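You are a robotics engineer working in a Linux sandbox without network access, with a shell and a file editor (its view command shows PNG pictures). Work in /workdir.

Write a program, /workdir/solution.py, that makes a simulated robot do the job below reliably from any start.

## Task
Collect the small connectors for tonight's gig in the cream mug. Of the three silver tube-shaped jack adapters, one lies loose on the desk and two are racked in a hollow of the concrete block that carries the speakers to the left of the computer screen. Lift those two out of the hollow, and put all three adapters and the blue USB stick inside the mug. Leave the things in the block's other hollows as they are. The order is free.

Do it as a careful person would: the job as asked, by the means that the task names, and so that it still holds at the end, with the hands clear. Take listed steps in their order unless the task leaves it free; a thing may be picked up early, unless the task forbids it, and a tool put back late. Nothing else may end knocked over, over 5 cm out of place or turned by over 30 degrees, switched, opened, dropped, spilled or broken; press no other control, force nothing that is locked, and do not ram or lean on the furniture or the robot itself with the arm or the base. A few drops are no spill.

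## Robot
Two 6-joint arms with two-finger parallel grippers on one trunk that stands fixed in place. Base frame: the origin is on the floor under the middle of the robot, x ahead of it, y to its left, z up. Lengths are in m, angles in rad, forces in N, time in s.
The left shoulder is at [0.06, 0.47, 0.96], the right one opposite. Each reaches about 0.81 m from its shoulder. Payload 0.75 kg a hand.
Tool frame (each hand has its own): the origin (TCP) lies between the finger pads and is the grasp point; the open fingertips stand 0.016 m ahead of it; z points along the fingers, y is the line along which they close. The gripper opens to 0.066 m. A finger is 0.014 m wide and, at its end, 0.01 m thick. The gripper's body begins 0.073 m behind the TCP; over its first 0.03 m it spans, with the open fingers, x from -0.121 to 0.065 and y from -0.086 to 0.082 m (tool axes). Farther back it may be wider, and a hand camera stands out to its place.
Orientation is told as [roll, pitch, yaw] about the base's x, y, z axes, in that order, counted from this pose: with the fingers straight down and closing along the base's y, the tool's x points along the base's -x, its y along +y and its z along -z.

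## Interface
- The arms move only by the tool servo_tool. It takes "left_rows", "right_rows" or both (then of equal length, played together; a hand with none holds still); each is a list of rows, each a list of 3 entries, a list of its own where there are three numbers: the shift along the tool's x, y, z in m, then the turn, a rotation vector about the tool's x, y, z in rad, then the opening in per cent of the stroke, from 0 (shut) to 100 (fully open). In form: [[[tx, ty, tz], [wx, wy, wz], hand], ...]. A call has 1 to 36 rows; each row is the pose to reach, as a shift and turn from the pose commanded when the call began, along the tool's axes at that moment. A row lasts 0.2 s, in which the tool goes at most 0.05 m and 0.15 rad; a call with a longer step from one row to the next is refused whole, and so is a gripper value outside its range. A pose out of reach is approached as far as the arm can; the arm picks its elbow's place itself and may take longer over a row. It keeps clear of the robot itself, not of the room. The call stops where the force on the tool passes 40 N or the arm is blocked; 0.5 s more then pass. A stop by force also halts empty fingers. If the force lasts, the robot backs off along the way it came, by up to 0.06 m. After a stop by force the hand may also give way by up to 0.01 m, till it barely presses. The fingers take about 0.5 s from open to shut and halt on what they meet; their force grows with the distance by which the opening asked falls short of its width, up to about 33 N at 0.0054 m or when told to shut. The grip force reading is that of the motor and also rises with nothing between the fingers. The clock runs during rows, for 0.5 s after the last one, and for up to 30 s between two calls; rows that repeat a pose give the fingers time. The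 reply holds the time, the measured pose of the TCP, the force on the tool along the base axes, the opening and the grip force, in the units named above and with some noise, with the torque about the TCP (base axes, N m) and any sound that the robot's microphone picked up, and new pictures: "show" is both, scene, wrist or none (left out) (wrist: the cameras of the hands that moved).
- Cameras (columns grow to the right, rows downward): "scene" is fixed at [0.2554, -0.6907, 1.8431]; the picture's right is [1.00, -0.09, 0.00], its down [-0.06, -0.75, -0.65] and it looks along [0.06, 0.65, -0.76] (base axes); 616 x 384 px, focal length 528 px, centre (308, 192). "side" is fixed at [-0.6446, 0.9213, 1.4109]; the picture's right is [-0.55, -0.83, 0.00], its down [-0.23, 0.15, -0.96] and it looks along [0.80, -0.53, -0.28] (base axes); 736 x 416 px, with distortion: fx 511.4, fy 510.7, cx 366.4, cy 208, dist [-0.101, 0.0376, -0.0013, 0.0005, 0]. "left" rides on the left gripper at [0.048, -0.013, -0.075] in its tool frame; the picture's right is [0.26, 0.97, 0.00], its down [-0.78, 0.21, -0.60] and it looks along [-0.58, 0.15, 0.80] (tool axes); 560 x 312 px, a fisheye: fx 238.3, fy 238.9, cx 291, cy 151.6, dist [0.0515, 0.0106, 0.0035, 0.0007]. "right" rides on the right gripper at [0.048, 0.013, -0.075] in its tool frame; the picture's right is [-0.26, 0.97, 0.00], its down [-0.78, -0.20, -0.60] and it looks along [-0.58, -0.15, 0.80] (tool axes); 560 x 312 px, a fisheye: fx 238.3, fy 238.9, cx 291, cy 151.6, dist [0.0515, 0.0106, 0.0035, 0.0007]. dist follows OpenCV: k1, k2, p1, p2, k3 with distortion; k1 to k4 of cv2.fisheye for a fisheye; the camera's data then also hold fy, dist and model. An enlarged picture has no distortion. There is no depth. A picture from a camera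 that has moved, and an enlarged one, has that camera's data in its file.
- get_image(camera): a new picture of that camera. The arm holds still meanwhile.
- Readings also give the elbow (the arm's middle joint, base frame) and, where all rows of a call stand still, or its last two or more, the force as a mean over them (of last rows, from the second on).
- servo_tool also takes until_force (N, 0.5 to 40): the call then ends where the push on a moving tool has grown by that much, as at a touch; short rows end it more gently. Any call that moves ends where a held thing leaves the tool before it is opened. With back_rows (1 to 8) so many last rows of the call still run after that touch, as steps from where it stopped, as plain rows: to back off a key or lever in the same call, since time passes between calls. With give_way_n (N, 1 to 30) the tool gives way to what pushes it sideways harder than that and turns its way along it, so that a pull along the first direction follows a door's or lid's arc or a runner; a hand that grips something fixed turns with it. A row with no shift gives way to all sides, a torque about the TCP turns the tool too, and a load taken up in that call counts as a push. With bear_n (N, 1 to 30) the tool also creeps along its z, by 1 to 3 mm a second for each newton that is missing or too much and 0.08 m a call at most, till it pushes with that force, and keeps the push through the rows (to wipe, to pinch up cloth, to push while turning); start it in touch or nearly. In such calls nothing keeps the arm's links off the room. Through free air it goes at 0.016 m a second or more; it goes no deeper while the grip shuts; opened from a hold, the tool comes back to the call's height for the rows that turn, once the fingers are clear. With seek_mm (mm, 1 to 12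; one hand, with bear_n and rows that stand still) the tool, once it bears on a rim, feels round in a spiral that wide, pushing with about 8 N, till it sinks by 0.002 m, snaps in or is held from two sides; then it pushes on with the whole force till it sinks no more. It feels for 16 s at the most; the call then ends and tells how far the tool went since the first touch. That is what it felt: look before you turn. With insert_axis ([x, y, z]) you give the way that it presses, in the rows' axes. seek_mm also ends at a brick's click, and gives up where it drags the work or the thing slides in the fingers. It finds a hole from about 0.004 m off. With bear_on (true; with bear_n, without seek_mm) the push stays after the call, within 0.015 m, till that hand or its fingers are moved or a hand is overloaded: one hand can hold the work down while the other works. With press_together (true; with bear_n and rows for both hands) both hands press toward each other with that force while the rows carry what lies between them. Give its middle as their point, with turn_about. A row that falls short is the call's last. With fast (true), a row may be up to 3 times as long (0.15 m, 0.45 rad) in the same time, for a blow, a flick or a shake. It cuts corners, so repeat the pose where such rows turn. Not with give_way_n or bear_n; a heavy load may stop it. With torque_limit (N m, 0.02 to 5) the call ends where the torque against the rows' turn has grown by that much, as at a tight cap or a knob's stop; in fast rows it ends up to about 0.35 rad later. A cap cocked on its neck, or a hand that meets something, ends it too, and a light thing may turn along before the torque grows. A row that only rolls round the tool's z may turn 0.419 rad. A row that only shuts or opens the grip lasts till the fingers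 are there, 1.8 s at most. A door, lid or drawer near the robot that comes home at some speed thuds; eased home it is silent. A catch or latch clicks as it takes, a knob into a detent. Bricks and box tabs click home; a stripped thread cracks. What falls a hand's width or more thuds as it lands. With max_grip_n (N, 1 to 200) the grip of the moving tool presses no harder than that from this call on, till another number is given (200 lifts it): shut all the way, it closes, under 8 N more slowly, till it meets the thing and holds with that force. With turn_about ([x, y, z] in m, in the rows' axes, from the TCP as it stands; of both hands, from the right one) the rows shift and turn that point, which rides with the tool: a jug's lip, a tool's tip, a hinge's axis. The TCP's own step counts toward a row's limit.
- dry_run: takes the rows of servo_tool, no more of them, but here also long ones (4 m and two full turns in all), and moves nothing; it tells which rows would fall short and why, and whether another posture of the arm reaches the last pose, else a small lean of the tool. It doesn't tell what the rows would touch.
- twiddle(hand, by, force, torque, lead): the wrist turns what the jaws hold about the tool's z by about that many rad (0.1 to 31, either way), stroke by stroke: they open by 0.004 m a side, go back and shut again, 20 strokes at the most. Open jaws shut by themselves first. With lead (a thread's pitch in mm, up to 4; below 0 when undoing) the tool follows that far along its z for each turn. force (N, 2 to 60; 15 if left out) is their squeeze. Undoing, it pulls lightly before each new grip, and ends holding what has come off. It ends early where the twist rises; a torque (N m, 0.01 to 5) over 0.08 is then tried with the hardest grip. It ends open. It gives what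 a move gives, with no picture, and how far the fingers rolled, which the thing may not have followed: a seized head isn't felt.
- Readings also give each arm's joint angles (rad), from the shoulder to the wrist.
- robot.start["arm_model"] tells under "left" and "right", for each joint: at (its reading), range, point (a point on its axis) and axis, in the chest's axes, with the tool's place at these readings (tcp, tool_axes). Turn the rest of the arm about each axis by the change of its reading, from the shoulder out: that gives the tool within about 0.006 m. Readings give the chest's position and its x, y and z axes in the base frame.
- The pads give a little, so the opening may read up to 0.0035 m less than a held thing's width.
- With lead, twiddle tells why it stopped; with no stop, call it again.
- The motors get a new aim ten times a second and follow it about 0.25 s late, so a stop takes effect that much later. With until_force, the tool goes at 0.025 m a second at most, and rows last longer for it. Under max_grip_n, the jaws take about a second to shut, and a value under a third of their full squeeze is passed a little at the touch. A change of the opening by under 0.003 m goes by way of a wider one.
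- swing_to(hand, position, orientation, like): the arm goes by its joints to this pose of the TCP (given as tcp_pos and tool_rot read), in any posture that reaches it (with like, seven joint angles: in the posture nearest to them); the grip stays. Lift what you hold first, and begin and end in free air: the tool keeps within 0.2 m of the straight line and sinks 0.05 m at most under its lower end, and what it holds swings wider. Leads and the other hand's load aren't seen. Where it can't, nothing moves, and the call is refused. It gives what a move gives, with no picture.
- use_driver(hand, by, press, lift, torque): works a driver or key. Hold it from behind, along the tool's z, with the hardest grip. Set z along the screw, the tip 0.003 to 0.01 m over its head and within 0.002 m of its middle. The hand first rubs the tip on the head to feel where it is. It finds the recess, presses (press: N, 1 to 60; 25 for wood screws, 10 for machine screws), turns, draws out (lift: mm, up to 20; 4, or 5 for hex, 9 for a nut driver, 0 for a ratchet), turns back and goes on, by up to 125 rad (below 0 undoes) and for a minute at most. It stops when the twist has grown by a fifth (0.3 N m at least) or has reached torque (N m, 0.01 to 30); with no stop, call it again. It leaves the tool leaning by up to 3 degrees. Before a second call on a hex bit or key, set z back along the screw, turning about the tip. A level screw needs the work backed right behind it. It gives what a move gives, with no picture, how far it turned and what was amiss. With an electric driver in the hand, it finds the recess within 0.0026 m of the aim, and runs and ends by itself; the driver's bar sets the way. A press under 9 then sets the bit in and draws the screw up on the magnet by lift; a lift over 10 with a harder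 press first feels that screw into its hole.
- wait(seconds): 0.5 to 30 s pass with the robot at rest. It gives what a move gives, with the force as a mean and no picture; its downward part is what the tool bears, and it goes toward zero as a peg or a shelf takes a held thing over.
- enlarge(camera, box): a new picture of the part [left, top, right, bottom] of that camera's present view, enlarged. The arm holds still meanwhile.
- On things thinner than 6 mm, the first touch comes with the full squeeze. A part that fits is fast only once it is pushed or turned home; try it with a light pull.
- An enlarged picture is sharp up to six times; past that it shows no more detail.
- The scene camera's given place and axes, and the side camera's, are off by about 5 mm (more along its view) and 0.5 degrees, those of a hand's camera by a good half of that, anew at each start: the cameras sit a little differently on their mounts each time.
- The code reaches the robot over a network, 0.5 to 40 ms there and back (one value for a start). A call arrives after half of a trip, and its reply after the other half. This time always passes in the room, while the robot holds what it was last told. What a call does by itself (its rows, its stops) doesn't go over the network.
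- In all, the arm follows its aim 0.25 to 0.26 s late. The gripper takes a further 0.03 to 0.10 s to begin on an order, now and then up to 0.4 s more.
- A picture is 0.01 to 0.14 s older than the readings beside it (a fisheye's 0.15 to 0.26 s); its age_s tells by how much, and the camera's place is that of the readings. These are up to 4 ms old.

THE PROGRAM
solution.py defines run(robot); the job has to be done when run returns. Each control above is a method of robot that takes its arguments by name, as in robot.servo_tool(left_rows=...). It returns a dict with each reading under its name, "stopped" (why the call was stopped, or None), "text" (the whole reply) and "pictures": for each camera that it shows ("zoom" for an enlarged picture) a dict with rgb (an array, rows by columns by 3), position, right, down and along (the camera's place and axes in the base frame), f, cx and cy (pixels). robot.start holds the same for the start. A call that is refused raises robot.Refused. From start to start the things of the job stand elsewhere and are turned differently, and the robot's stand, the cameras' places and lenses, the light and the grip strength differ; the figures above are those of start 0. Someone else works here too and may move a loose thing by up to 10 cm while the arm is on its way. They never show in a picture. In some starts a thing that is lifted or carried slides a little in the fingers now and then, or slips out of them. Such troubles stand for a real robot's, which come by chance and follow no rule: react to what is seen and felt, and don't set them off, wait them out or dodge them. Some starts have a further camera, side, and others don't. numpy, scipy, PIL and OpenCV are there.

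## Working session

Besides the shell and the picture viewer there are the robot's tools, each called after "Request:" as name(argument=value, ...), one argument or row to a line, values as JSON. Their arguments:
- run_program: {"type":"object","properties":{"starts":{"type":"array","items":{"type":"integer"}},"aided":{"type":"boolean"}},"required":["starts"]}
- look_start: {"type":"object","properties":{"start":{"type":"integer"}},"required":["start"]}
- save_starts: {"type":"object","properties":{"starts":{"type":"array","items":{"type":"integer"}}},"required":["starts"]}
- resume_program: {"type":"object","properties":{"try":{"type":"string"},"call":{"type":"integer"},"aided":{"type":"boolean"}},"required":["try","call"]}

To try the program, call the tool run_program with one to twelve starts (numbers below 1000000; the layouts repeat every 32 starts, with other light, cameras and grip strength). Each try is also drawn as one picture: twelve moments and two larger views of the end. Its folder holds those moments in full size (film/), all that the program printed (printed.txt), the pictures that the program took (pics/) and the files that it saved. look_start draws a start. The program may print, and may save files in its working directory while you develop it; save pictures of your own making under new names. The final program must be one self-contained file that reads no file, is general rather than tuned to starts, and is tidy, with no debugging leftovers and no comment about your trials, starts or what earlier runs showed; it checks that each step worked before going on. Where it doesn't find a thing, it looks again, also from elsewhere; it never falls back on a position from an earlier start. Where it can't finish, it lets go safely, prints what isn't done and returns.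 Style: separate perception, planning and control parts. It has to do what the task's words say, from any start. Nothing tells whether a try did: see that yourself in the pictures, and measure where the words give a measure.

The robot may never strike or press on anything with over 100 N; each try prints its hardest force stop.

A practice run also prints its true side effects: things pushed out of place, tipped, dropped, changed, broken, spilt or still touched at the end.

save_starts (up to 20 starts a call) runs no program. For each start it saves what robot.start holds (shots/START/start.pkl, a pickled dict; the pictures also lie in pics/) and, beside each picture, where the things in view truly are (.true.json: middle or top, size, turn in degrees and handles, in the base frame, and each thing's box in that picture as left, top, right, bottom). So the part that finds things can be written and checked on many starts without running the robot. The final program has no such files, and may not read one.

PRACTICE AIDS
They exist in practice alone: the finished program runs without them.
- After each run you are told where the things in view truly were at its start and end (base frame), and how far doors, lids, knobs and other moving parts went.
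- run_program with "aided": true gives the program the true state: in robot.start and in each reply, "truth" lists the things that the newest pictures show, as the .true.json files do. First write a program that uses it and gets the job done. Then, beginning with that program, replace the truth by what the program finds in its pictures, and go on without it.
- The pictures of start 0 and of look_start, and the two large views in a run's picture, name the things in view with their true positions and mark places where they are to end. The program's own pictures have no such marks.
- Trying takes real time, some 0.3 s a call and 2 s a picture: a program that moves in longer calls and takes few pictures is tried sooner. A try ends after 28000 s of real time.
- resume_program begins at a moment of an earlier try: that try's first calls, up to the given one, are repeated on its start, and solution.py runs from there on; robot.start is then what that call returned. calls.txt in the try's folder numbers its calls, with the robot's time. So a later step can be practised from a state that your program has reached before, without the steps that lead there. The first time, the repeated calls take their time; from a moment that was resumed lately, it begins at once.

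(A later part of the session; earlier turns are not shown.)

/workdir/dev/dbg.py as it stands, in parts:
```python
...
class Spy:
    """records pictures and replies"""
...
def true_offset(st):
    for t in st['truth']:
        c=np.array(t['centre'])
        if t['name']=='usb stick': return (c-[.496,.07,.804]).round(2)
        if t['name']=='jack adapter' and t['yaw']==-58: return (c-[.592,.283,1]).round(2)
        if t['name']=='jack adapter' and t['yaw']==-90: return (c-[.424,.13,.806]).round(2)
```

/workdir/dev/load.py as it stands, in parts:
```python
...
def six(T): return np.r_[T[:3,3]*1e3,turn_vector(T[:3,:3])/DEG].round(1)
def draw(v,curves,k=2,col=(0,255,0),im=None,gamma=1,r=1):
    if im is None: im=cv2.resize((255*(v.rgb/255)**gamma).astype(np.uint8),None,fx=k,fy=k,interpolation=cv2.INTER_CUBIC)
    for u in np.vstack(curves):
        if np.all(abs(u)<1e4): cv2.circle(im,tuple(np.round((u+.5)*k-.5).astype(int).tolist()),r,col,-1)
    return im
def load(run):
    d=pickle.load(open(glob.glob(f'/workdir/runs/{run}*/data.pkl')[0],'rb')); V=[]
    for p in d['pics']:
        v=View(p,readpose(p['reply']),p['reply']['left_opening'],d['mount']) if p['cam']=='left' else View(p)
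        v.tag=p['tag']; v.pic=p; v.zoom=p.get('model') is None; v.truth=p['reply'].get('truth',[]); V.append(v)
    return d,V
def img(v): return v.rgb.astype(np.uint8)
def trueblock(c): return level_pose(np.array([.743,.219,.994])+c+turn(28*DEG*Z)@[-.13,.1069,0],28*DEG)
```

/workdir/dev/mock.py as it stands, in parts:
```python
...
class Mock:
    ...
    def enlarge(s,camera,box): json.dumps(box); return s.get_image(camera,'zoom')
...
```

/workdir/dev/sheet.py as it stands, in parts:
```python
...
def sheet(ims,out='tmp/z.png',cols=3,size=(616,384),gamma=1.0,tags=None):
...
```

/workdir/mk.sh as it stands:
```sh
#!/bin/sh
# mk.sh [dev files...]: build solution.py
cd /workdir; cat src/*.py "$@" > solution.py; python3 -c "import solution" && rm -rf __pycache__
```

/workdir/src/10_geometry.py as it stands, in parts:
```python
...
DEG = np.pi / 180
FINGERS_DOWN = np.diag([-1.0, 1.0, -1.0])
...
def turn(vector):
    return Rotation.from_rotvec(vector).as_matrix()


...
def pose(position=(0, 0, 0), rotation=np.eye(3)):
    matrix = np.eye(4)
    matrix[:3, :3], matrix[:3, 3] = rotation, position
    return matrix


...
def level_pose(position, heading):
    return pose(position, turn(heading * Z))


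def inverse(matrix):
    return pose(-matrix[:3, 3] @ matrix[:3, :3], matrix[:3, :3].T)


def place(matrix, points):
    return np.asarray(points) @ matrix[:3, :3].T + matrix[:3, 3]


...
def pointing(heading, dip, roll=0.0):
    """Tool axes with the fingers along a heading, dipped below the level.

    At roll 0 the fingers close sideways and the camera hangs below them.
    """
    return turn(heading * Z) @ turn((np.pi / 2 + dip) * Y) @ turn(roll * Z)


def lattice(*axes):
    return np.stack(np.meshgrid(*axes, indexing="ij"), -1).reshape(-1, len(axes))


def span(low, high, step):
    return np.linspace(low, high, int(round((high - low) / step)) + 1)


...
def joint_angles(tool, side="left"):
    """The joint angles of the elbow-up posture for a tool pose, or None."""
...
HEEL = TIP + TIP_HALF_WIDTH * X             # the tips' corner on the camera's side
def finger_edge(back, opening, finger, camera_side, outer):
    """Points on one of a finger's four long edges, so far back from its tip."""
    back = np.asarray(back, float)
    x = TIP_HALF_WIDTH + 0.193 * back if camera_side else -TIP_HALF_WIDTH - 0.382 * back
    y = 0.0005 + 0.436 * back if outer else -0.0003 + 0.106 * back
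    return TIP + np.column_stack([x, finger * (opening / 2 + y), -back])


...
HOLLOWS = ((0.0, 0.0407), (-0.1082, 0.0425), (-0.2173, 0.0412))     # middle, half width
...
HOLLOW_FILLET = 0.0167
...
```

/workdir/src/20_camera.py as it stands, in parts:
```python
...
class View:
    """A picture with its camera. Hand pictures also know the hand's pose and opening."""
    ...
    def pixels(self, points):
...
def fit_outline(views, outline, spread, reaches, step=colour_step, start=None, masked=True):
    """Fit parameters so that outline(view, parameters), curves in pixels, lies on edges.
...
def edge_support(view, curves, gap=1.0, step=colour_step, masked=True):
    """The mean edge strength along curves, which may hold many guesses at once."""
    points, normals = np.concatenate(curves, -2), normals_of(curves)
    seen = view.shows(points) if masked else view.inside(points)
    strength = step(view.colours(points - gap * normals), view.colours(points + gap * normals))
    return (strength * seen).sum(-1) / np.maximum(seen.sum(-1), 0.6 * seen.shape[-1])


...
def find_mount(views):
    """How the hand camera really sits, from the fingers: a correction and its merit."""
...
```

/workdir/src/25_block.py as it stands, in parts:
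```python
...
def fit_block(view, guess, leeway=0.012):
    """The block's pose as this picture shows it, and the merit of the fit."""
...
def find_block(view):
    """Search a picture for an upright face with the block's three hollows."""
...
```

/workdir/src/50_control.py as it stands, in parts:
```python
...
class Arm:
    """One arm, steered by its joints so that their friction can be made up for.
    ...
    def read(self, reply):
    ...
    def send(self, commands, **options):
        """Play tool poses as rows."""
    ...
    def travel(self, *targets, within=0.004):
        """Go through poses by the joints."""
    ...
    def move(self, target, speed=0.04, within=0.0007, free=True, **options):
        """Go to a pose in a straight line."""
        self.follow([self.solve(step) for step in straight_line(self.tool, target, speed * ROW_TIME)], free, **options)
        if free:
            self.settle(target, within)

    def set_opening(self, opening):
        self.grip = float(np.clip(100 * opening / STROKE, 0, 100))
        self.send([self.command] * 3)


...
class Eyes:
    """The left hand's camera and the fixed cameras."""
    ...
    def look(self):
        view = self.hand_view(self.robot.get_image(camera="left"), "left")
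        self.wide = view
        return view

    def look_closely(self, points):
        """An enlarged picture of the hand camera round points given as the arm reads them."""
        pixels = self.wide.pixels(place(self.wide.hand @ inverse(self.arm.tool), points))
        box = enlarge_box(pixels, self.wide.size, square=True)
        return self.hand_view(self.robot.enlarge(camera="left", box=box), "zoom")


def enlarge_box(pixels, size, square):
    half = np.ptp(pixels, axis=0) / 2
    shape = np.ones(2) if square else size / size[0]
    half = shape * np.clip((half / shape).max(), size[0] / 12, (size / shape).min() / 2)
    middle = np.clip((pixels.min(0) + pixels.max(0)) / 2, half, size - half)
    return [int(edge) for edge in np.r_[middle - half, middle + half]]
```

View /workdir/tmp/z.png

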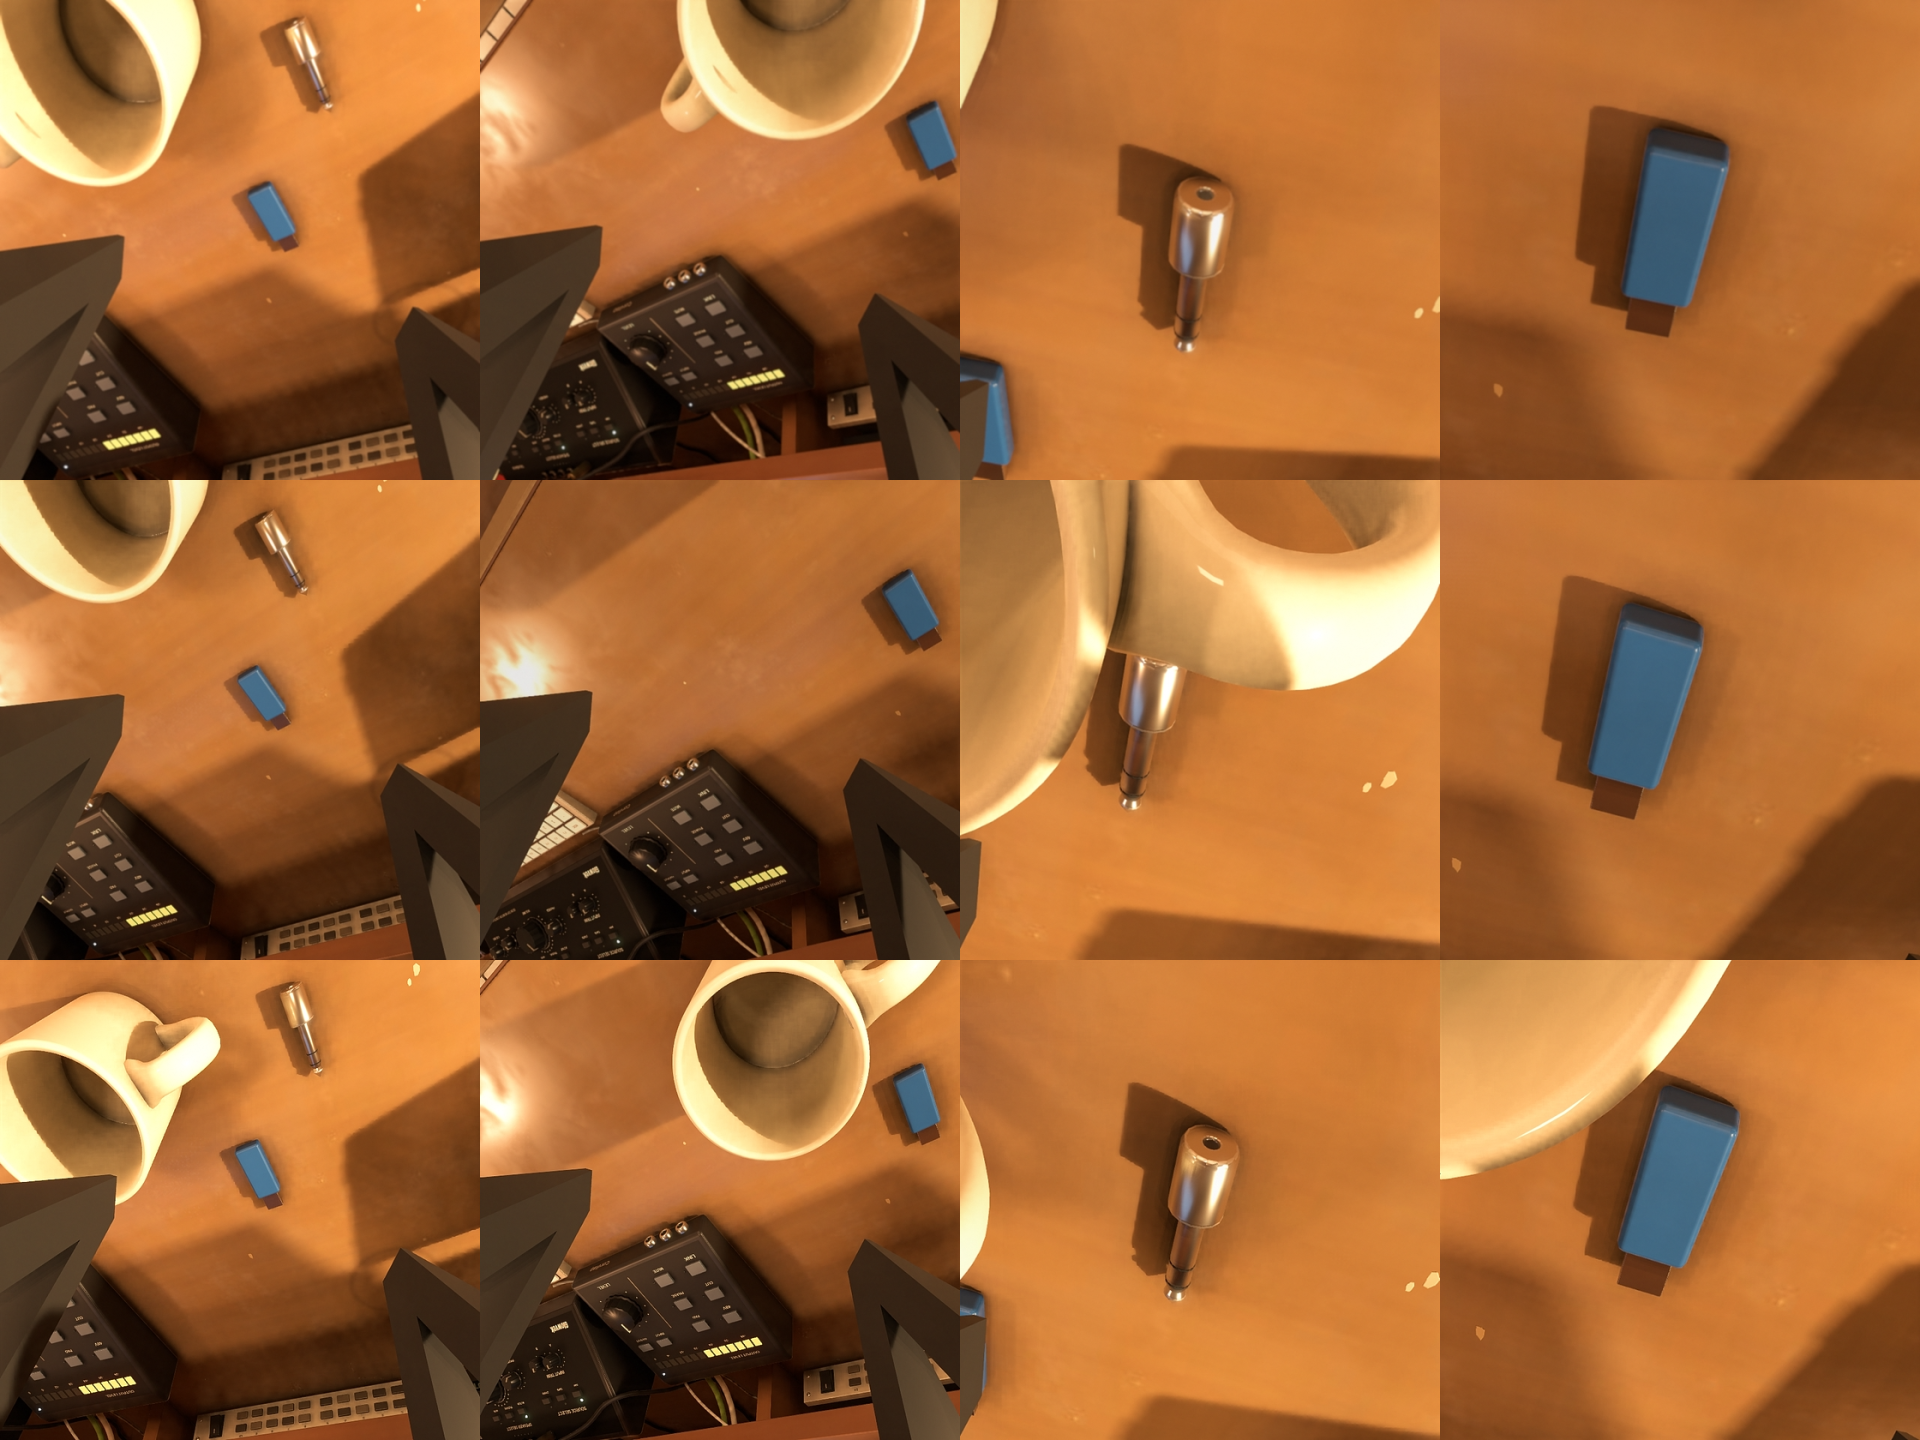

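```bash
cd /workdir; cat >> src/10_geometry.py <<'E'


# --- the connectors (frame: x along the thing, z up; the origin is in the
#     middle of the blunt end) -------------------------------------------------

BARREL_RADIUS, BARREL_LENGTH = 0.006, 0.018
SOCKET_RADIUS = 0.0018
PIN_RADIUS, ADAPTER_LENGTH = 0.0032, 0.048
AXIS_HEIGHT = 0.0056


def ring(radius, first=0.0, last=2 * np.pi, count=32):
    """Points of a circle round the x axis, counted from the top."""
    angle = np.linspace(first, last, count, endpoint=False) + (last - first) / count / 2
    return radius * np.column_stack([0 * angle, np.sin(angle), np.cos(angle)])
E
cat >> src/25_block.py <<'E'


def resting_height(across, hollow):
    """The height of an adapter's axis where it lies in a hollow."""
    middle, half_width = HOLLOWS[hollow]
    free = HOLLOW_FILLET - AXIS_HEIGHT
    up_the_wall = np.clip(np.abs(across - middle) - half_width + HOLLOW_FILLET, 0, free)
    return HOLLOW_FILLET - np.sqrt(free ** 2 - up_the_wall ** 2)


FACE_RIM = ring(BARREL_RADIUS, -130 * DEG, 130 * DEG)
FACE_SOCKET = ring(SOCKET_RADIUS, count=12)


def find_barrel_faces(view, block, hollow):
    """The blunt ends of adapters in a hollow: (merit, middle in the block's frame), best first."""
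    middle, half_width = HOLLOWS[hollow]
    places = lattice(span(-0.018, 0.135, 0.003), middle + span(-0.032, 0.032, 0.0004), span(-0.0006, 0.0006, 0.0006))
    places[:, 2] += resting_height(places[:, 1], hollow)

    def curves(centres):
        return [view.pixels(place(block, centres[..., None, :] + shape)) for shape in (FACE_RIM, FACE_SOCKET)]

    gap = 0.0004 * view.focal[0] / np.linalg.norm(block[:3, 3] - view.camera[:3, 3])
    rim, socket = curves(places)
    merit = 0.75 * edge_support(view, [rim], gap, rising_step) + 0.25 * edge_support(view, [socket], gap)
    middles, radii = socket.mean(1), np.linalg.norm(rim[:, 0] - socket.mean(1), axis=1)
    faces = []
    for _ in range(3):
        best = merit.argmax()
        change, _ = fit_outline([view], lambda _, change: curves(places[best] + change)[:1], [0.01, 0.002, 0.0004],
                                (0.005, 0.003, 0.002), rising_step)
        faces.append((merit[best], places[best] + change))
        merit[np.linalg.norm(middles - middles[best], axis=1) < 1.2 * radii[best]] = 0
    return faces
E
cat >> dev/load.py <<'E'
def truefaces(truth,B0):
    o=[]
    for t in truth:
        if t['name']=='jack adapter' and t['centre'][2]>.95:
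            a=np.radians(t['yaw']+90); o.append(np.r_[place(inverse(B0),np.array(t['centre'])-.024*np.array([np.cos(a),np.sin(a),0]))[:2]*1e3,t['yaw']+62].round(1))
    return o
E
cat > tmp/a.py <<'E'
exec(open('/workdir/dev/load.py').read())
ims=[]
for r in (33,40,52,36):
    d,V=load(f'011_start{r}'); B=B0=trueblock(d['offset'])
    for v in V[2:8]:
        if not v.zoom: B,m=fit_block(v,B,.02); B,m=fit_block(v,B); continue
        Bz,m=fit_block(v,B,.003); t=time.time()
        F=find_barrel_faces(v,Bz,0); print(r,v.tag,six(inverse(B)@Bz),[(round(float(a),2),(b*1e3).round(1).tolist()) for a,b in F],[a.tolist() for a in truefaces(v.truth,B0)],round(time.time()-t,1))
        ims.append(draw(v,[v.pixels(place(Bz,b+FACE_RIM)) for a,b in F],k=2)[250:650,300:1000])
sheet(ims,cols=3,size=(600,340))
E
python3 tmp/a.py
```

```text
33 mid [-0.7  0.1 -2.9  0.  -0.   0. ] [(0.52, [-15.8, -18.5, 5.0]), (0.36, [-21.3, 14.7, 5.0]), (0.24, [138.0, 4.7, 6.3])] [[2.8, 18.8, 4.0], [6.7, -19.8, 2.0]] 0.7
33 mid2 [-0.1  0.3  0.1  0.  -0.   0. ] [(0.67, [66.8, 18.0, 6.5]), (0.62, [10.6, -21.0, 6.4]), (0.3, [36.8, -21.6, 6.2])] [[69.3, 17.5, 1.0], [6.7, -19.8, 2.0]] 0.6
33 near [-0.2 -0.4  0.4 -0.1  0.   0.1] [(0.66, [4.1, -19.0, 6.5]), (0.66, [58.3, 16.9, 6.3]), (0.33, [14.0, -9.4, 6.2])] [[69.3, 17.5, 1.0], [6.7, -19.8, 2.0]] 0.7
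40 mid [-0.3  0.1 -0.   0.1  0.   0. ] [(0.66, [6.2, 20.0, 6.3]), (0.65, [7.3, -19.7, 6.5]), (0.25, [53.5, -15.7, 5.6])] [[2.8, 18.8, 4.0], [6.7, -19.8, 2.0]] 0.9
40 mid2 [ 0.   0.2  0.3  0.1 -0.   0.2] [(0.7, [3.2, 19.4, 6.5]), (0.66, [9.1, -20.3, 6.4]), (0.28, [35.2, -21.3, 6.2])] [[2.8, 18.8, 4.0], [6.7, -19.8, 2.0]] 0.7
40 near [ 0.1  0.1  0.3 -0.1 -0.   0. ] [(0.73, [4.5, -19.1, 6.4]), (0.7, [-1.1, 19.0, 6.3]), (0.39, [47.3, -12.3, 5.9])] [[2.8, 18.8, 4.0], [6.7, -19.8, 2.0]] 0.6
52 mid [-0.5  0.1 -0.1  0.1 -0.   0. ] [(0.65, [8.1, -19.8, 6.4]), (0.62, [7.9, 21.0, 6.0]), (0.25, [63.5, -18.5, 6.2])] [[2.8, 18.8, 4.0], [6.7, -19.8, 2.0]] 0.7
52 mid2 [0.1 0.1 0.2 0.1 0.  0.2] [(0.76, [84.4, -5.8, 5.0]), (0.67, [8.4, -20.1, 6.4]), (0.33, [32.8, -20.5, 6.3])] [[75.1, -4.8, -7.0], [6.7, -19.8, 2.0]] 0.6
52 near [-0.4 -0.2 -0.2 -0.1 -0.   0.1] [(0.76, [88.1, -3.5, 6.1]), (0.7, [5.2, -19.5, 6.4]), (0.36, [-19.5, -11.0, 6.2])] [[75.1, -4.8, -7.0], [6.7, -19.8, 2.0]] 1.0
36 mid [-0.1  0.1  0.2  0.1  0.   0. ] [(0.64, [8.7, -19.8, 6.3]), (0.62, [7.3, 20.9, 6.1]), (0.24, [74.2, -20.5, 5.0])] [[2.8, 18.8, 4.0], [6.7, -19.8, 2.0]] 0.6
36 mid2 [-0.1  0.2  0.2  0.1  0.1  0.2] [(0.68, [4.4, 19.1, 6.4]), (0.65, [9.2, -20.4, 6.3]), (0.3, [35.7, -20.9, 6.1])] [[2.8, 18.8, 4.0], [6.7, -19.8, 2.0]] 0.8
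36 near [-0.1  0.  -0.1 -0.   0.   0. ] [(0.68, [10.1, 21.9, 6.0]), (0.67, [5.3, -19.5, 6.5]), (0.35, [137.3, -14.1, 6.3])] [[2.8, 18.8, 4.0], [6.7, -19.8, 2.0]] 1.0
```

```bash
cd /workdir; cat >> dev/dbg.py <<'E'
def trueblock(c): return level_pose(np.array([.743,.219,.994])+c+turn(28*DEG*Z)@[-.13,.1069,0],28*DEG)
class Lab:
    def __init__(s,robot):
        s.robot=robot=Spy(robot); s.R=Arm(robot,'right'); s.L=L=Arm(robot,'left'); s.E=E=Eyes(robot,L); s.c=true_offset(robot.start); s.B0=trueblock(s.c)
        s.cmds=[]; send=L.send
        def spy(c,**k):
            try: send(c,**k)
            finally: s.cmds.append((joint_angles(c[-1]),L.joints,L.driven.copy()))
        L.send=spy
        s.R.travel(pose([.2,-.55,1.15],FINGERS_DOWN),within=.05)
        L.travel(pose([.33,.25,1.08],pointing(10*DEG,25*DEG)))
        a=E.look(); L.set_opening(.035); b=E.look(); E.mount,m=find_mount([a,b]); s.B,m=find_block(E.look())
        s.go([-.08,0,.04],25,travel=True); s.see()
    def T(s,heel,dip,yaw=0,roll=0): return pose(heel,pointing(yaw*DEG,dip*DEG,roll*DEG))@pose(-HEEL)
    def go(s,heel,dip,yaw=0,roll=0,travel=False,**k):
        T=s.B@s.T(heel,dip,yaw,roll)
        try: s.L.travel(T) if travel else s.L.move(T,**k)
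        except Interrupted as e: print('interrupted',e)
    def see(s,tag='',zoom=False):
        s.robot.tag=tag; v=s.E.look(); B,m=fit_block(v,s.B); H=inverse(B)@v.hand
        if m>.5: s.B=B
        if tag: print(tag,'heel',(place(H,HEEL)*1e3).round(1),'dip',round(np.arcsin(-H[2,2])/DEG,1),'m',round(m,2),'open',s.L.opening,'F',s.L.force,[(f*[1e3,1e3,1e3,1,1]).round(1).tolist() for f in s.faces()])
        if zoom: s.E.look_closely(place(s.B,MOUTHS[0]*1.2))
        return v
    def servo(s,heel,dip,yaw=0,roll=0,n=2,**k):
        for i in range(n): s.go(heel,dip,yaw,roll,**k); s.see()
    def faces(s):
        o=[]
        for t in s.robot.now:
            if t['name']=='jack adapter' and t['centre'][2]>.95:
                a=np.radians(t['yaw']+90); o.append(np.r_[place(inverse(s.B0),np.array(t['centre'])-.024*np.array([np.cos(a),np.sin(a),0])),t['yaw']+62,t['tilt']])
        return sorted(o,key=lambda f:f[1])
    def outside(s,tag,w=.1):
        s.robot.tag=tag
        for cam in ('side','scene'):
            if cam in s.robot.start['pictures']:
                v=View(s.robot.start['pictures'][cam]); s.robot.enlarge(camera=cam,box=enlarge_box(v.pixels(place(s.B,lattice((-w,.03),(-.05,.05),(-.05,.05)))),v.size,False))
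    def save(s): s.robot.save(mount=s.E.mount,offset=s.c,cmds=s.cmds)
E
cat > dev/e6.py <<'E'
def run(robot):
    x=Lab(robot); L=x.L
    try: main(x,L)
    finally: x.save()
def main(x,L):
    # 1. friction: shut tips on top of the left barrel, push it inward, then drag it outward
    L.set_opening(0); x.servo([-.02,.015,.025],20); x.see('ready')
    f=x.faces()[1]
    x.servo([f[0]+.010,f[1],.017],20); x.see('over')
    x.go([f[0]+.010,f[1],.009],20,free=False,speed=.01); x.see('pressed')
    x.go([f[0]+.020,f[1],.009],20,free=False,speed=.01); x.see('pushed in')
    x.go([f[0]+.010,f[1],.009],20,free=False,speed=.01); x.see('dragged out')
    x.go([f[0]+.010,f[1],.02],20); x.go([-.02,0,.02],20); x.see('off')
    # 2. grasp of the right one
    f=x.faces()[0]; L.set_opening(.021); x.servo([-.012,f[1]+.001,.004],20); x.see('front',True)
    x.servo([f[0]+.011,f[1]+.001,.003],20,n=1); x.see('round',True)
    L.set_opening(0); x.see('shut',True); print('grip',x.robot.rd['left_gripper_force'])
    x.go([f[0]+.011,f[1]+.003,.012],20); x.see('lifted',True)
    x.go([-.06,0,.02],20); x.see('out',True); x.outside('held',.15)
    # 3. how deep the fingers go
    x.servo([-.0,-.003,.021],3); x.see('level')
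    for d in (.03,.045): x.servo([d,-.003,.021],3,n=1); x.see('in')
    for d in (.05,.055,.06,.065,.07,.075):
        x.go([d,-.003,.021],3,free=False,speed=.015); x.see(f'in{d}')
        if (place(inverse(x.B)@L.tool,HEEL)[0])<d-.004: break
    x.outside('deep')
    x.go([-.06,-.003,.021],3); x.see('back',True)
E
./mk.sh dev/dbg.py dev/e6.py
```

```text
(no output)
```

Request:
run_program(
  starts=[40],
  aided=true,
)

```text
start 40: the program ran to its end; ended at 128 s after 125 calls; force stops 1, the hardest at 40 N; side effects: adapter on the floor; picture: runs/012_start40/film.png
truly, at the start (base frame, m): jack adapter middle [0.592, 0.233, 1.0], turned -58.0 degrees; mug middle [0.343, 0.056, 0.847], turned 88.0 degrees; jack adapter middle [0.614, 0.2, 1.0], turned -60.0 degrees; jack adapter middle [0.424, 0.08, 0.806], turned -90.0 degrees; usb stick middle [0.496, 0.02, 0.804], turned -90.0 degrees; recorder power button middle [0.506, 0.264, 0.875], slid to -0.0 (shut 0.0, open 0.002); space bar middle [0.387, -0.456, 0.807], slid to -0.0 (shut 0.0, open 0.002); recorder new button middle [0.51, 0.246, 0.875], slid to -0.0 (shut 0.0, open 0.002); recorder check button middle [0.514, 0.228, 0.875], slid to -0.0 (shut 0.0, open 0.002); n key middle [0.404, -0.472, 0.809], slid to -0.0 (shut 0.0, open 0.002); b key middle [0.405, -0.454, 0.809], slid to -0.0 (shut 0.0, open 0.002); m key middle [0.404, -0.491, 0.809], slid to -0.0 (shut 0.0, open 0.002); recorder play button middle [0.518, 0.21, 0.875], slid to -0.0 (shut 0.0, open 0.002); alt key middle [0.385, -0.525, 0.807], slid to -0.0 (shut 0.0, open 0.002); v key middle [0.405, -0.435, 0.809], slid to -0.0 (shut 0.0, open 0.002); comma key middle [0.404, -0.51, 0.809], slid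 to -0.0 (shut 0.0, open 0.002)
truly, at the end (base frame, m): jack adapter middle [0.416, 0.478, 0.024], turned 103.0 degrees; mug middle [0.343, 0.056, 0.847], turned 88.0 degrees; jack adapter middle [0.61, 0.198, 1.0], turned -55.0 degrees; jack adapter middle [0.424, 0.08, 0.806], turned -90.0 degrees; usb stick middle [0.496, 0.02, 0.804], turned -90.0 degrees; recorder record button middle [0.522, 0.192, 0.875], slid to -0.0 (shut 0.0, open 0.002); pocket tuner middle [0.661, 0.126, 1.013], turned -59.0 degrees; recorder play button middle [0.518, 0.21, 0.875], slid to -0.0 (shut 0.0, open 0.002); recorder check button middle [0.514, 0.228, 0.875], slid to -0.0 (shut 0.0, open 0.002); recorder new button middle [0.51, 0.246, 0.875], slid to -0.0 (shut 0.0, open 0.002); recorder power button middle [0.506, 0.264, 0.875], slid to -0.0 (shut 0.0, open 0.002); portable recorder middle [0.538, 0.233, 0.848], turned -78.0 degrees; concrete block middle [0.743, 0.169, 1.018], turned -62.0 degrees; wooden wedge middle [0.701, 0.019, 1.006], turned -130.0 degrees; active speaker middle [0.788, 0.17, 1.184], turned -68.0 degrees; menu key middle [0.384, -0.549, 0.807], slid to -0.0 (shut 0.0, open 0.002)
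truly, parts that move: recorder power button slides from 0 (shut) to 2 (open) mm: -0 at the start, -0 to -0 on the way, -0 at the end; space bar slides from 0 (shut) to 2 (open) mm: -0 at the start, -0 to -0 on the way, -0 at the end; recorder new button slides from 0 (shut) to 2 (open) mm: -0 at the start, -0 to -0 on the way, -0 at the end; recorder check button slides from 0 (shut) to 2 (open) mm: -0 at the start, -0 to -0 on the way, -0 at the end; n key slides from 0 (shut) to 2 (open) mm: -0 at the start, -0 to -0 on the way, -0 at the end; b key slides from 0 (shut) to 2 (open) mm: -0 at the start, -0 to -0 on the way, -0 at the end; m key slides from 0 (shut) to 2 (open) mm: -0 at the start, -0 to -0 on the way, -0 at the end; recorder play button slides from 0 (shut) to 2 (open) mm: -0 at the start, -0 to -0 on the way, -0 at the end
] dip 20.0 m 0.9 open 0.0 F [-15.5  13.5  -0.4] [[6.7, -19.8, 6.0, 2.0, 90.0], [2.8, 18.8, 6.0, 4.0, 90.0]]
dragged out heel [13.7 18.1 10.2] dip 19.9 m 0.94 open 0.0 F [ 17.2 -15.7  -3.4] [[6.7, -19.8, 6.0, 2.0, 90.0], [2.8, 18.8, 6.0, 4.0, 90.0]]
off heel [-20.5   0.1  19.2] dip 20.4 m 0.97 open 0.0 F [-12.8  16.7  -1.9] [[6.7, -19.8, 6.0, 2.0, 90.0], [2.8, 18.8, 6.0, 4.0, 90.0]]
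front heel [-12.  -18.3   3.4] dip 20.0 m 0.89 open 0.0208 F [-1.2  2.  -8. ] [[6.7, -19.8, 6.0, 2.0, 90.0], [2.8, 18.8, 6.0, 4.0, 90.0]]
round heel [ 17.6 -19.9   4.7] dip 20.0 m 0.9 open 0.0208 F [-16.3  15.7  -0.3] [[6.7, -19.8, 6.0, 2.0, 90.0], [2.8, 18.8, 6.0, 4.0, 90.0]]
shut heel [ 19.8 -20.8  10.1] dip 19.1 m 0.94 open 0.0002 F [-10.4  10.    2.4] [[6.9, -22.3, 6.0, 8.0, 90.0], [2.8, 18.8, 6.0, 4.0, 90.0]]
grip 25.7
lifted heel [ 20.3 -18.   13.7] dip 19.6 m 0.92 open 0.0002 F [-1.7  0.7 -7.6] [[6.9, -22.3, 6.0, 8.0, 90.0], [2.8, 18.8, 6.0, 4.0, 90.0]]
out heel [-60.7   0.7  17.8] dip 19.8 m 0.97 open 0.0002 F [ 2.8 -2.6  5.4] [[6.9, -22.3, 6.0, 8.0, 90.0], [2.8, 18.8, 6.0, 4.0, 90.0]]
level heel [-0.  -3.3 20.8] dip 2.6 m 0.95 open 0.0002 F [-12.9  12.5   0.1] [[6.9, -22.3, 6.0, 8.0, 90.0], [2.8, 18.8, 6.0, 4.0, 90.0]]
in heel [29.5 -3.2 21.6] dip 3.0 m 0.84 open 0.0002 F [ 17.4 -17.6  -4.8] [[6.9, -22.3, 6.0, 8.0, 90.0], [2.8, 18.8, 6.0, 4.0, 90.0]]
  stop: 105 stopped in row 2 (left hand): the force on the tool passed its limit at 40 N (the readings are from after the stop); the commanded pose is now the measured one
interrupted stopped in row 2 (left hand): the force on the tool passed its limit at 40 N (the readings are from after the stop); the commanded pose is now the measured one
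in heel [34.7 -9.6 22.5] dip 3.1 m 0.82 open 0.0002 F [-0.3 -1.  -0.2] [[6.9, -22.3, 6.0, 8.0, 90.0], [2.8, 18.8, 6.0, 4.0, 90.0]]
in0.05 heel [51.3 -2.1 16.9] dip 2.9 m 0.71 open 0.0002 F [-13.9  11.3   1.6] [[6.9, -22.3, 6.0, 8.0, 90.0], [2.8, 18.8, 6.0, 4.0, 90.0]]
in0.055 heel [54.6 -1.5 15. ] dip 3.2 m 0.57 open 0.0002 F [-16.9  14.1   0.7] [[9.1, -22.4, 6.0, 8.0, 90.0], [2.8, 18.8, 6.0, 4.0, 90.0]]
in0.06 heel [58.2 -3.7 14.7] dip 3.5 m 0.53 open 0.0002 F [-22.3  15.    0.2] [[11.3, -22.0, 6.0, 7.0, 90.0], [3.7, 18.4, 6.0, 4.0, 90.0]]
in0.065 heel [58.3 -5.  14.9] dip 3.5 m 0.54 open 0.0002 F [-28.6  14.    0.7] [[11.3, -22.0, 6.0, 7.0, 90.0], [3.7, 18.4, 6.0, 4.0, 90.0]]
back heel [-59.2  -1.2  17.7] dip 3.2 m 0.99 open 0.0002 F [ 10.3 -18.6  -5.1] [[2.4, -21.8, 6.0, 7.0, 90.0]]
```

```bash
cd /workdir; head -12 runs/012_start40/printed.txt | cut -c1-170; cat > tmp/a.py <<'E'
exec(open('/workdir/dev/load.py').read())
d,V=load('012_start40'); 
S=[v for v in V if v.tag in('pressed','round','shut','held','deep','in0.06')]; print([(v.tag,v.zoom) for v in S])
keep=[]
for v in S:
    if not any(k.tag==v.tag and k.pic['cam']==v.pic['cam'] and k.zoom==v.zoom for k in keep): keep.append(v)
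sheet([img(v) for v in keep],tags=[v.tag for v in keep],cols=4,size=(480,330),gamma=.75)
C=d['cmds']
for a,b in list(zip(C,C[1:]))[20:50]: print(((b[0]-a[0])*1e3).round(1),((b[1]-a[1])*1e3).round(1),((b[0]-b[1])*1e3).round(0))
E
python3 tmp/a.py
```

```text
ready heel [-20.2  15.4  25. ] dip 19.7 m 0.98 open 0.0 F [ 4.5 -4.3  4.8] [[6.7, -19.8, 6.0, 2.0, 90.0], [2.8, 18.8, 6.0, 4.0, 90.0]]
over heel [12.3 18.8 17. ] dip 20.0 m 0.91 open 0.0 F [-12.5  16.3  -1.5] [[6.7, -19.8, 6.0, 2.0, 90.0], [2.8, 18.8, 6.0, 4.0, 90.0]]
pressed heel [13.8 17.2 12.1] dip 20.0 m 0.88 open 0.0 F [ 2.1 -3.5  6. ] [[6.7, -19.8, 6.0, 2.0, 90.0], [2.8, 18.8, 6.0, 4.0, 90.0]]
pushed in heel [23.6 17.5 10.2] dip 20.0 m 0.9 open 0.0 F [-15.5  13.5  -0.4] [[6.7, -19.8, 6.0, 2.0, 90.0], [2.8, 18.8, 6.0, 4.0, 90.0]]
dragged out heel [13.7 18.1 10.2] dip 19.9 m 0.94 open 0.0 F [ 17.2 -15.7  -3.4] [[6.7, -19.8, 6.0, 2.0, 90.0], [2.8, 18.8, 6.0, 4.0, 90.0]]
off heel [-20.5   0.1  19.2] dip 20.4 m 0.97 open 0.0 F [-12.8  16.7  -1.9] [[6.7, -19.8, 6.0, 2.0, 90.0], [2.8, 18.8, 6.0, 4.0, 90.0]]
front heel [-12.  -18.3   3.4] dip 20.0 m 0.89 open 0.0208 F [-1.2  2.  -8. ] [[6.7, -19.8, 6.0, 2.0, 90.0], [2.8, 18.8, 6.0, 4.0, 90.0]]
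round heel [ 17.6 -19.9   4.7] dip 20.0 m 0.9 open 0.0208 F [-16.3  15.7  -0.3] [[6.7, -19.8, 6.0, 2.0, 90.0], [2.8, 18.8, 6.0, 4.0, 90.0]]
shut heel [ 19.8 -20.8  10.1] dip 19.1 m 0.94 open 0.0002 F [-10.4  10.    2.4] [[6.9, -22.3, 6.0, 8.0, 90.0], [2.8, 18.8, 6.0, 4.0, 90.0]]
grip 25.7
lifted heel [ 20.3 -18.   13.7] dip 19.6 m 0.92 open 0.0002 F [-1.7  0.7 -7.6] [[6.9, -22.3, 6.0, 8.0, 90.0], [2.8, 18.8, 6.0, 4.0, 90.0]]
out heel [-60.7   0.7  17.8] dip 19.8 m 0.97 open 0.0002 F [ 2.8 -2.6  5.4] [[6.9, -22.3, 6.0, 8.0, 90.0], [2.8, 18.8, 6.0, 4.0, 90.0]]
[('pressed', False), ('round', False), ('round', True), ('shut', False), ('shut', True), ('held', True), ('held', True), ('in0.06', False), ('deep', True), ('deep', True)]
[ 25.9 -52.1  33.5   3.1  26.8  10. ] [ 19.  -10.1  19.2  -0.8  16.1  14.8] [  4. -47.   1.  -7.   5.  -2.]
[  0.1 -15.  -29.   16.8   3.1 -38.5] [  2.6  -9.8 -19.5  13.5  11.4 -39.3] [  1. -52.  -9.  -4.  -3.  -1.]
[ -7.1  -7.9  20.9  -0.  -18.   16.4] [ -4.  -11.    5.2   6.4 -18.2   5. ] [ -2. -49.   7. -10.  -3.  11.]
[  7.4  44.6   8.4 -12.4  14.7   9. ] [  3.7   1.6  14.7 -13.2   7.9  15.4] [ 2. -6.  1. -9.  4.  4.]
[  0.    1.6 -17.8   8.5   2.  -12.4] [ 0.3  1.3 -2.2  1.   2.3 -1.1] [  2.  -6. -15.  -2.   3.  -7.]
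[-5.2  0.3 -4.1  3.9  0.  -5.3] [-1.4  0.3 -2.6  1.2  1.2 -3. ] [ -2.  -6. -16.   1.   2.  -9.]
[ 79.3  32.9 -54.1  28.1  72.2  -6.4] [ 74.5  31.8 -56.2  33.7  71.1 -14.9] [  3.  -5. -14.  -5.   3.  -1.]
[0. 0. 0. 0. 0. 0.] [ 1.7  2.2 -5.8  3.2  4.8 -1.9] [ 1. -7. -8. -8. -1.  1.]
[ -12.    93.1 -106.8   -9.2   -5.3   -7.6] [  -7.9   93.4 -103.2   -6.5   -0.9   -5.3] [ -3.  -7. -12. -11.  -6.  -1.]
[ -1.3 -47.1  15.7  -0.3  -3.4  -0.5] [-2.2 -0.4 -1.8 -1.2 -7.8 -5.9] [ -2. -54.   5. -10.  -1.   4.]
[ 0.  -2.8  3.9  0.  11.9 11.5] [-0.2 -4.6  5.7 -1.   4.2 11.5] [ -2. -52.   4.  -9.   6.   4.]
[  6.2  47.1 -17.3  -0.    0.2  -9. ] [ 1.4 -0.5  1.1 -1.9  1.  -1. ] [  3.  -5. -15.  -7.   6.  -4.]
[ 0.   2.3 -3.   9.5  0.  -5. ] [ 0.8  3.8 -3.5  4.4  2.9 -7.8] [  2.  -6. -14.  -2.   3.  -1.]
[ -6.  -48.    0.    0.  -11.3  -0. ] [-2.2 -4.4 -3.2  4.2 -6.2 -1.1] [ -2. -50. -11.  -6.  -2.  -0.]
[-0.4 -2.8 25.5  3.5 -2.3 -1.2] [-0.4 -0.9 11.8  0.6 -1.5  1.4] [ -2. -51.   3.  -3.  -3.  -3.]
[  0.   -1.9 -18.6   2.9  -0.8  -2.6] [ 0.3 -1.6 -3.3  3.4  0.6 -2.9] [ -2. -52. -13.  -4.  -5.  -2.]
[-55.2  74.7 -54.7   0.  -46.7 -38.7] [-52.2  28.6 -54.8   3.9 -42.  -37.2] [ -5.  -6. -13.  -8.  -9.  -4.]
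[ -3.    0.7   0.  -11.9  -4.7  -1.4] [-2.3  0.5 -0.8 -6.  -5.6 -9.1] [ -6.  -5. -12. -13.  -8.   4.]
[0. 0. 0. 0. 0. 0.] [ -1.4  -1.   -6.1 -14.7  -2.4   1.9] [-4. -4. -6.  1. -6.  2.]
[ -1.4 -60.7  16.8  10.9  12.5 -10.2] [ -2.6 -13.    8.3  15.8   0.9  -7.8] [ -3. -52.   3.  -4.   6.  -0.]
[ 7.7 -0.5  0.   4.2  7.7 -4.3] [ 3.  -1.2  3.1  2.1  8.3  0.4] [  2. -51.  -1.  -2.   5.  -5.]
[  0.4   0.  -18.9   2.    0.   -4.7] [ 1.2 -4.2 -1.1  3.   2.  -3.9] [  1. -47. -18.  -3.   3.  -6.]
[ 0.  51.2 -2.8  0.   0.  -0.8] [ 0.2  5.4 -3.2  4.1  0.4 -8.6] [  1.  -1. -18.  -7.   3.   2.]
[ -5.6  -0.   -0.  -12.8   0.   13.3] [-1.5  1.2 -0.8 -6.9  0.2 10.5] [ -3.  -3. -17. -13.   3.   5.]
[  0.  -47.8   0.   -0.  -13.4   0. ] [ -3.6  -1.   -1.6  -7.1 -10.    7.2] [  0. -49. -15.  -6.  -1.  -2.]
[ 152.3 -123.8  220.5   23.   130.4  105.8] [ 150.2 -129.   206.7   23.   126.6  104.6] [  2. -44.  -2.  -6.   3.  -1.]
[ -6.5  46.8 -18.9 -13.8  -9.9   1.2] [ 1.1  8.7 -9.8 -8.2  0.7  0.8] [ -5.  -6. -11. -11.  -8.  -1.]
[ -3.3 -45.7  20.    0.   -3.8   0.4] [-2.8 -2.1  3.2 -3.1 -6.8 -2.8] [ -6. -50.   6.  -8.  -5.   2.]
[-0.5 -2.9  4.1 10.6 11.7  3.3] [-3.  -3.9  6.  10.3  3.4  1. ] [ -3. -48.   4.  -8.   4.   5.]
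[  8.5   0.  -16.6  -9.5   0.    2.2] [ 3.1 -0.3 -5.7 -2.2  4.8  0.9] [  2. -48.  -7. -15.  -1.   6.]
```

View /workdir/tmp/z.png

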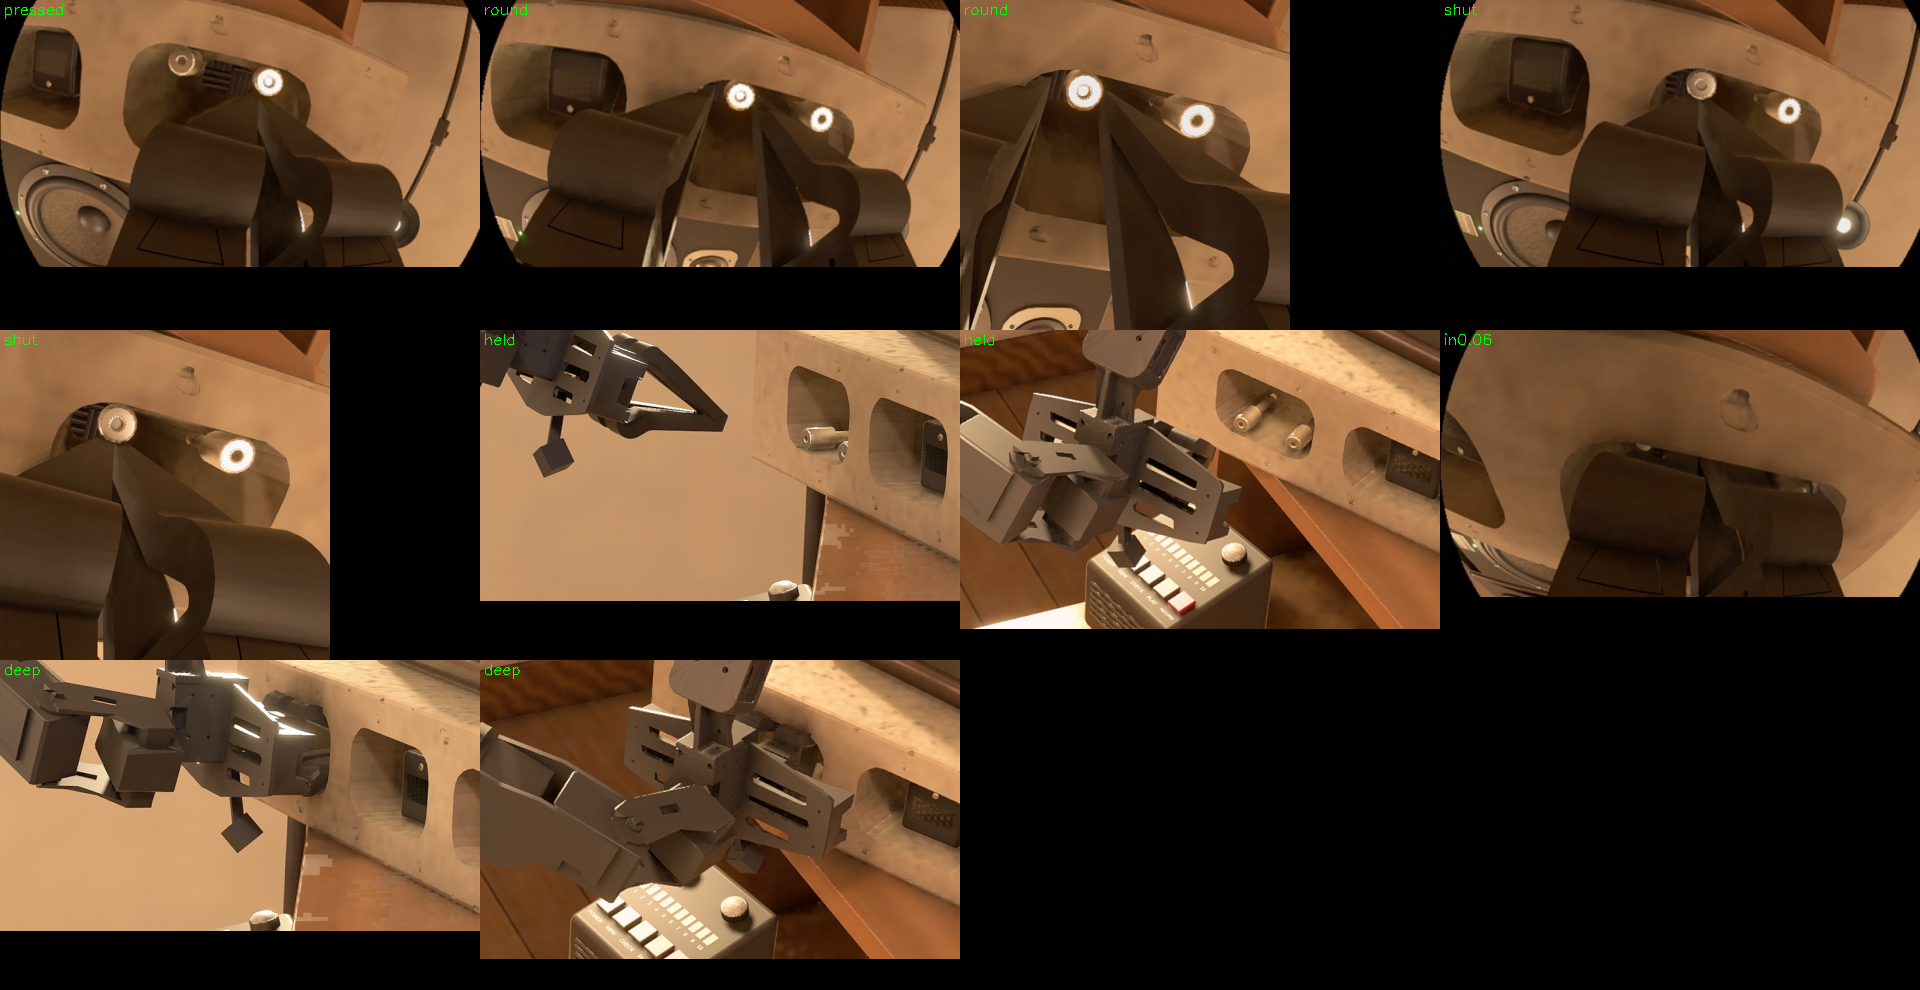

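```bash
cd /workdir; cat > tmp/a.py <<'E'
exec(open('/workdir/dev/load.py').read())
d,V=load('012_start40'); ims=[]; B=trueblock(d['offset'])
for v in V[3:]:
    if v.pic['cam']!='left': continue
    if not v.zoom: B,m=fit_block(v,B)
    if v.zoom and v.tag in('front','round','shut'):
        C=[v.pixels(place(v.hand,finger_edge(span(0,.03,.003),v.opening,f,a,b))) for f in(1,-1) for a in(0,1) for b in (0,1)]
        im=draw(v,C,k=3,gamma=.5,r=2); im=draw(v,[v.pixels(place(B,c)) for c in MOUTHS],k=3,im=im,col=(0,255,255),r=2)
        u=(v.pixels(place(v.hand,HEEL))*3).astype(int); ims.append(im[max(0,u[1]-300):u[1]+300,max(0,u[0]-300):u[0]+300])
sheet(ims,cols=3,size=(600,600))
E
python3 tmp/a.py
```

```text
(no output)
```

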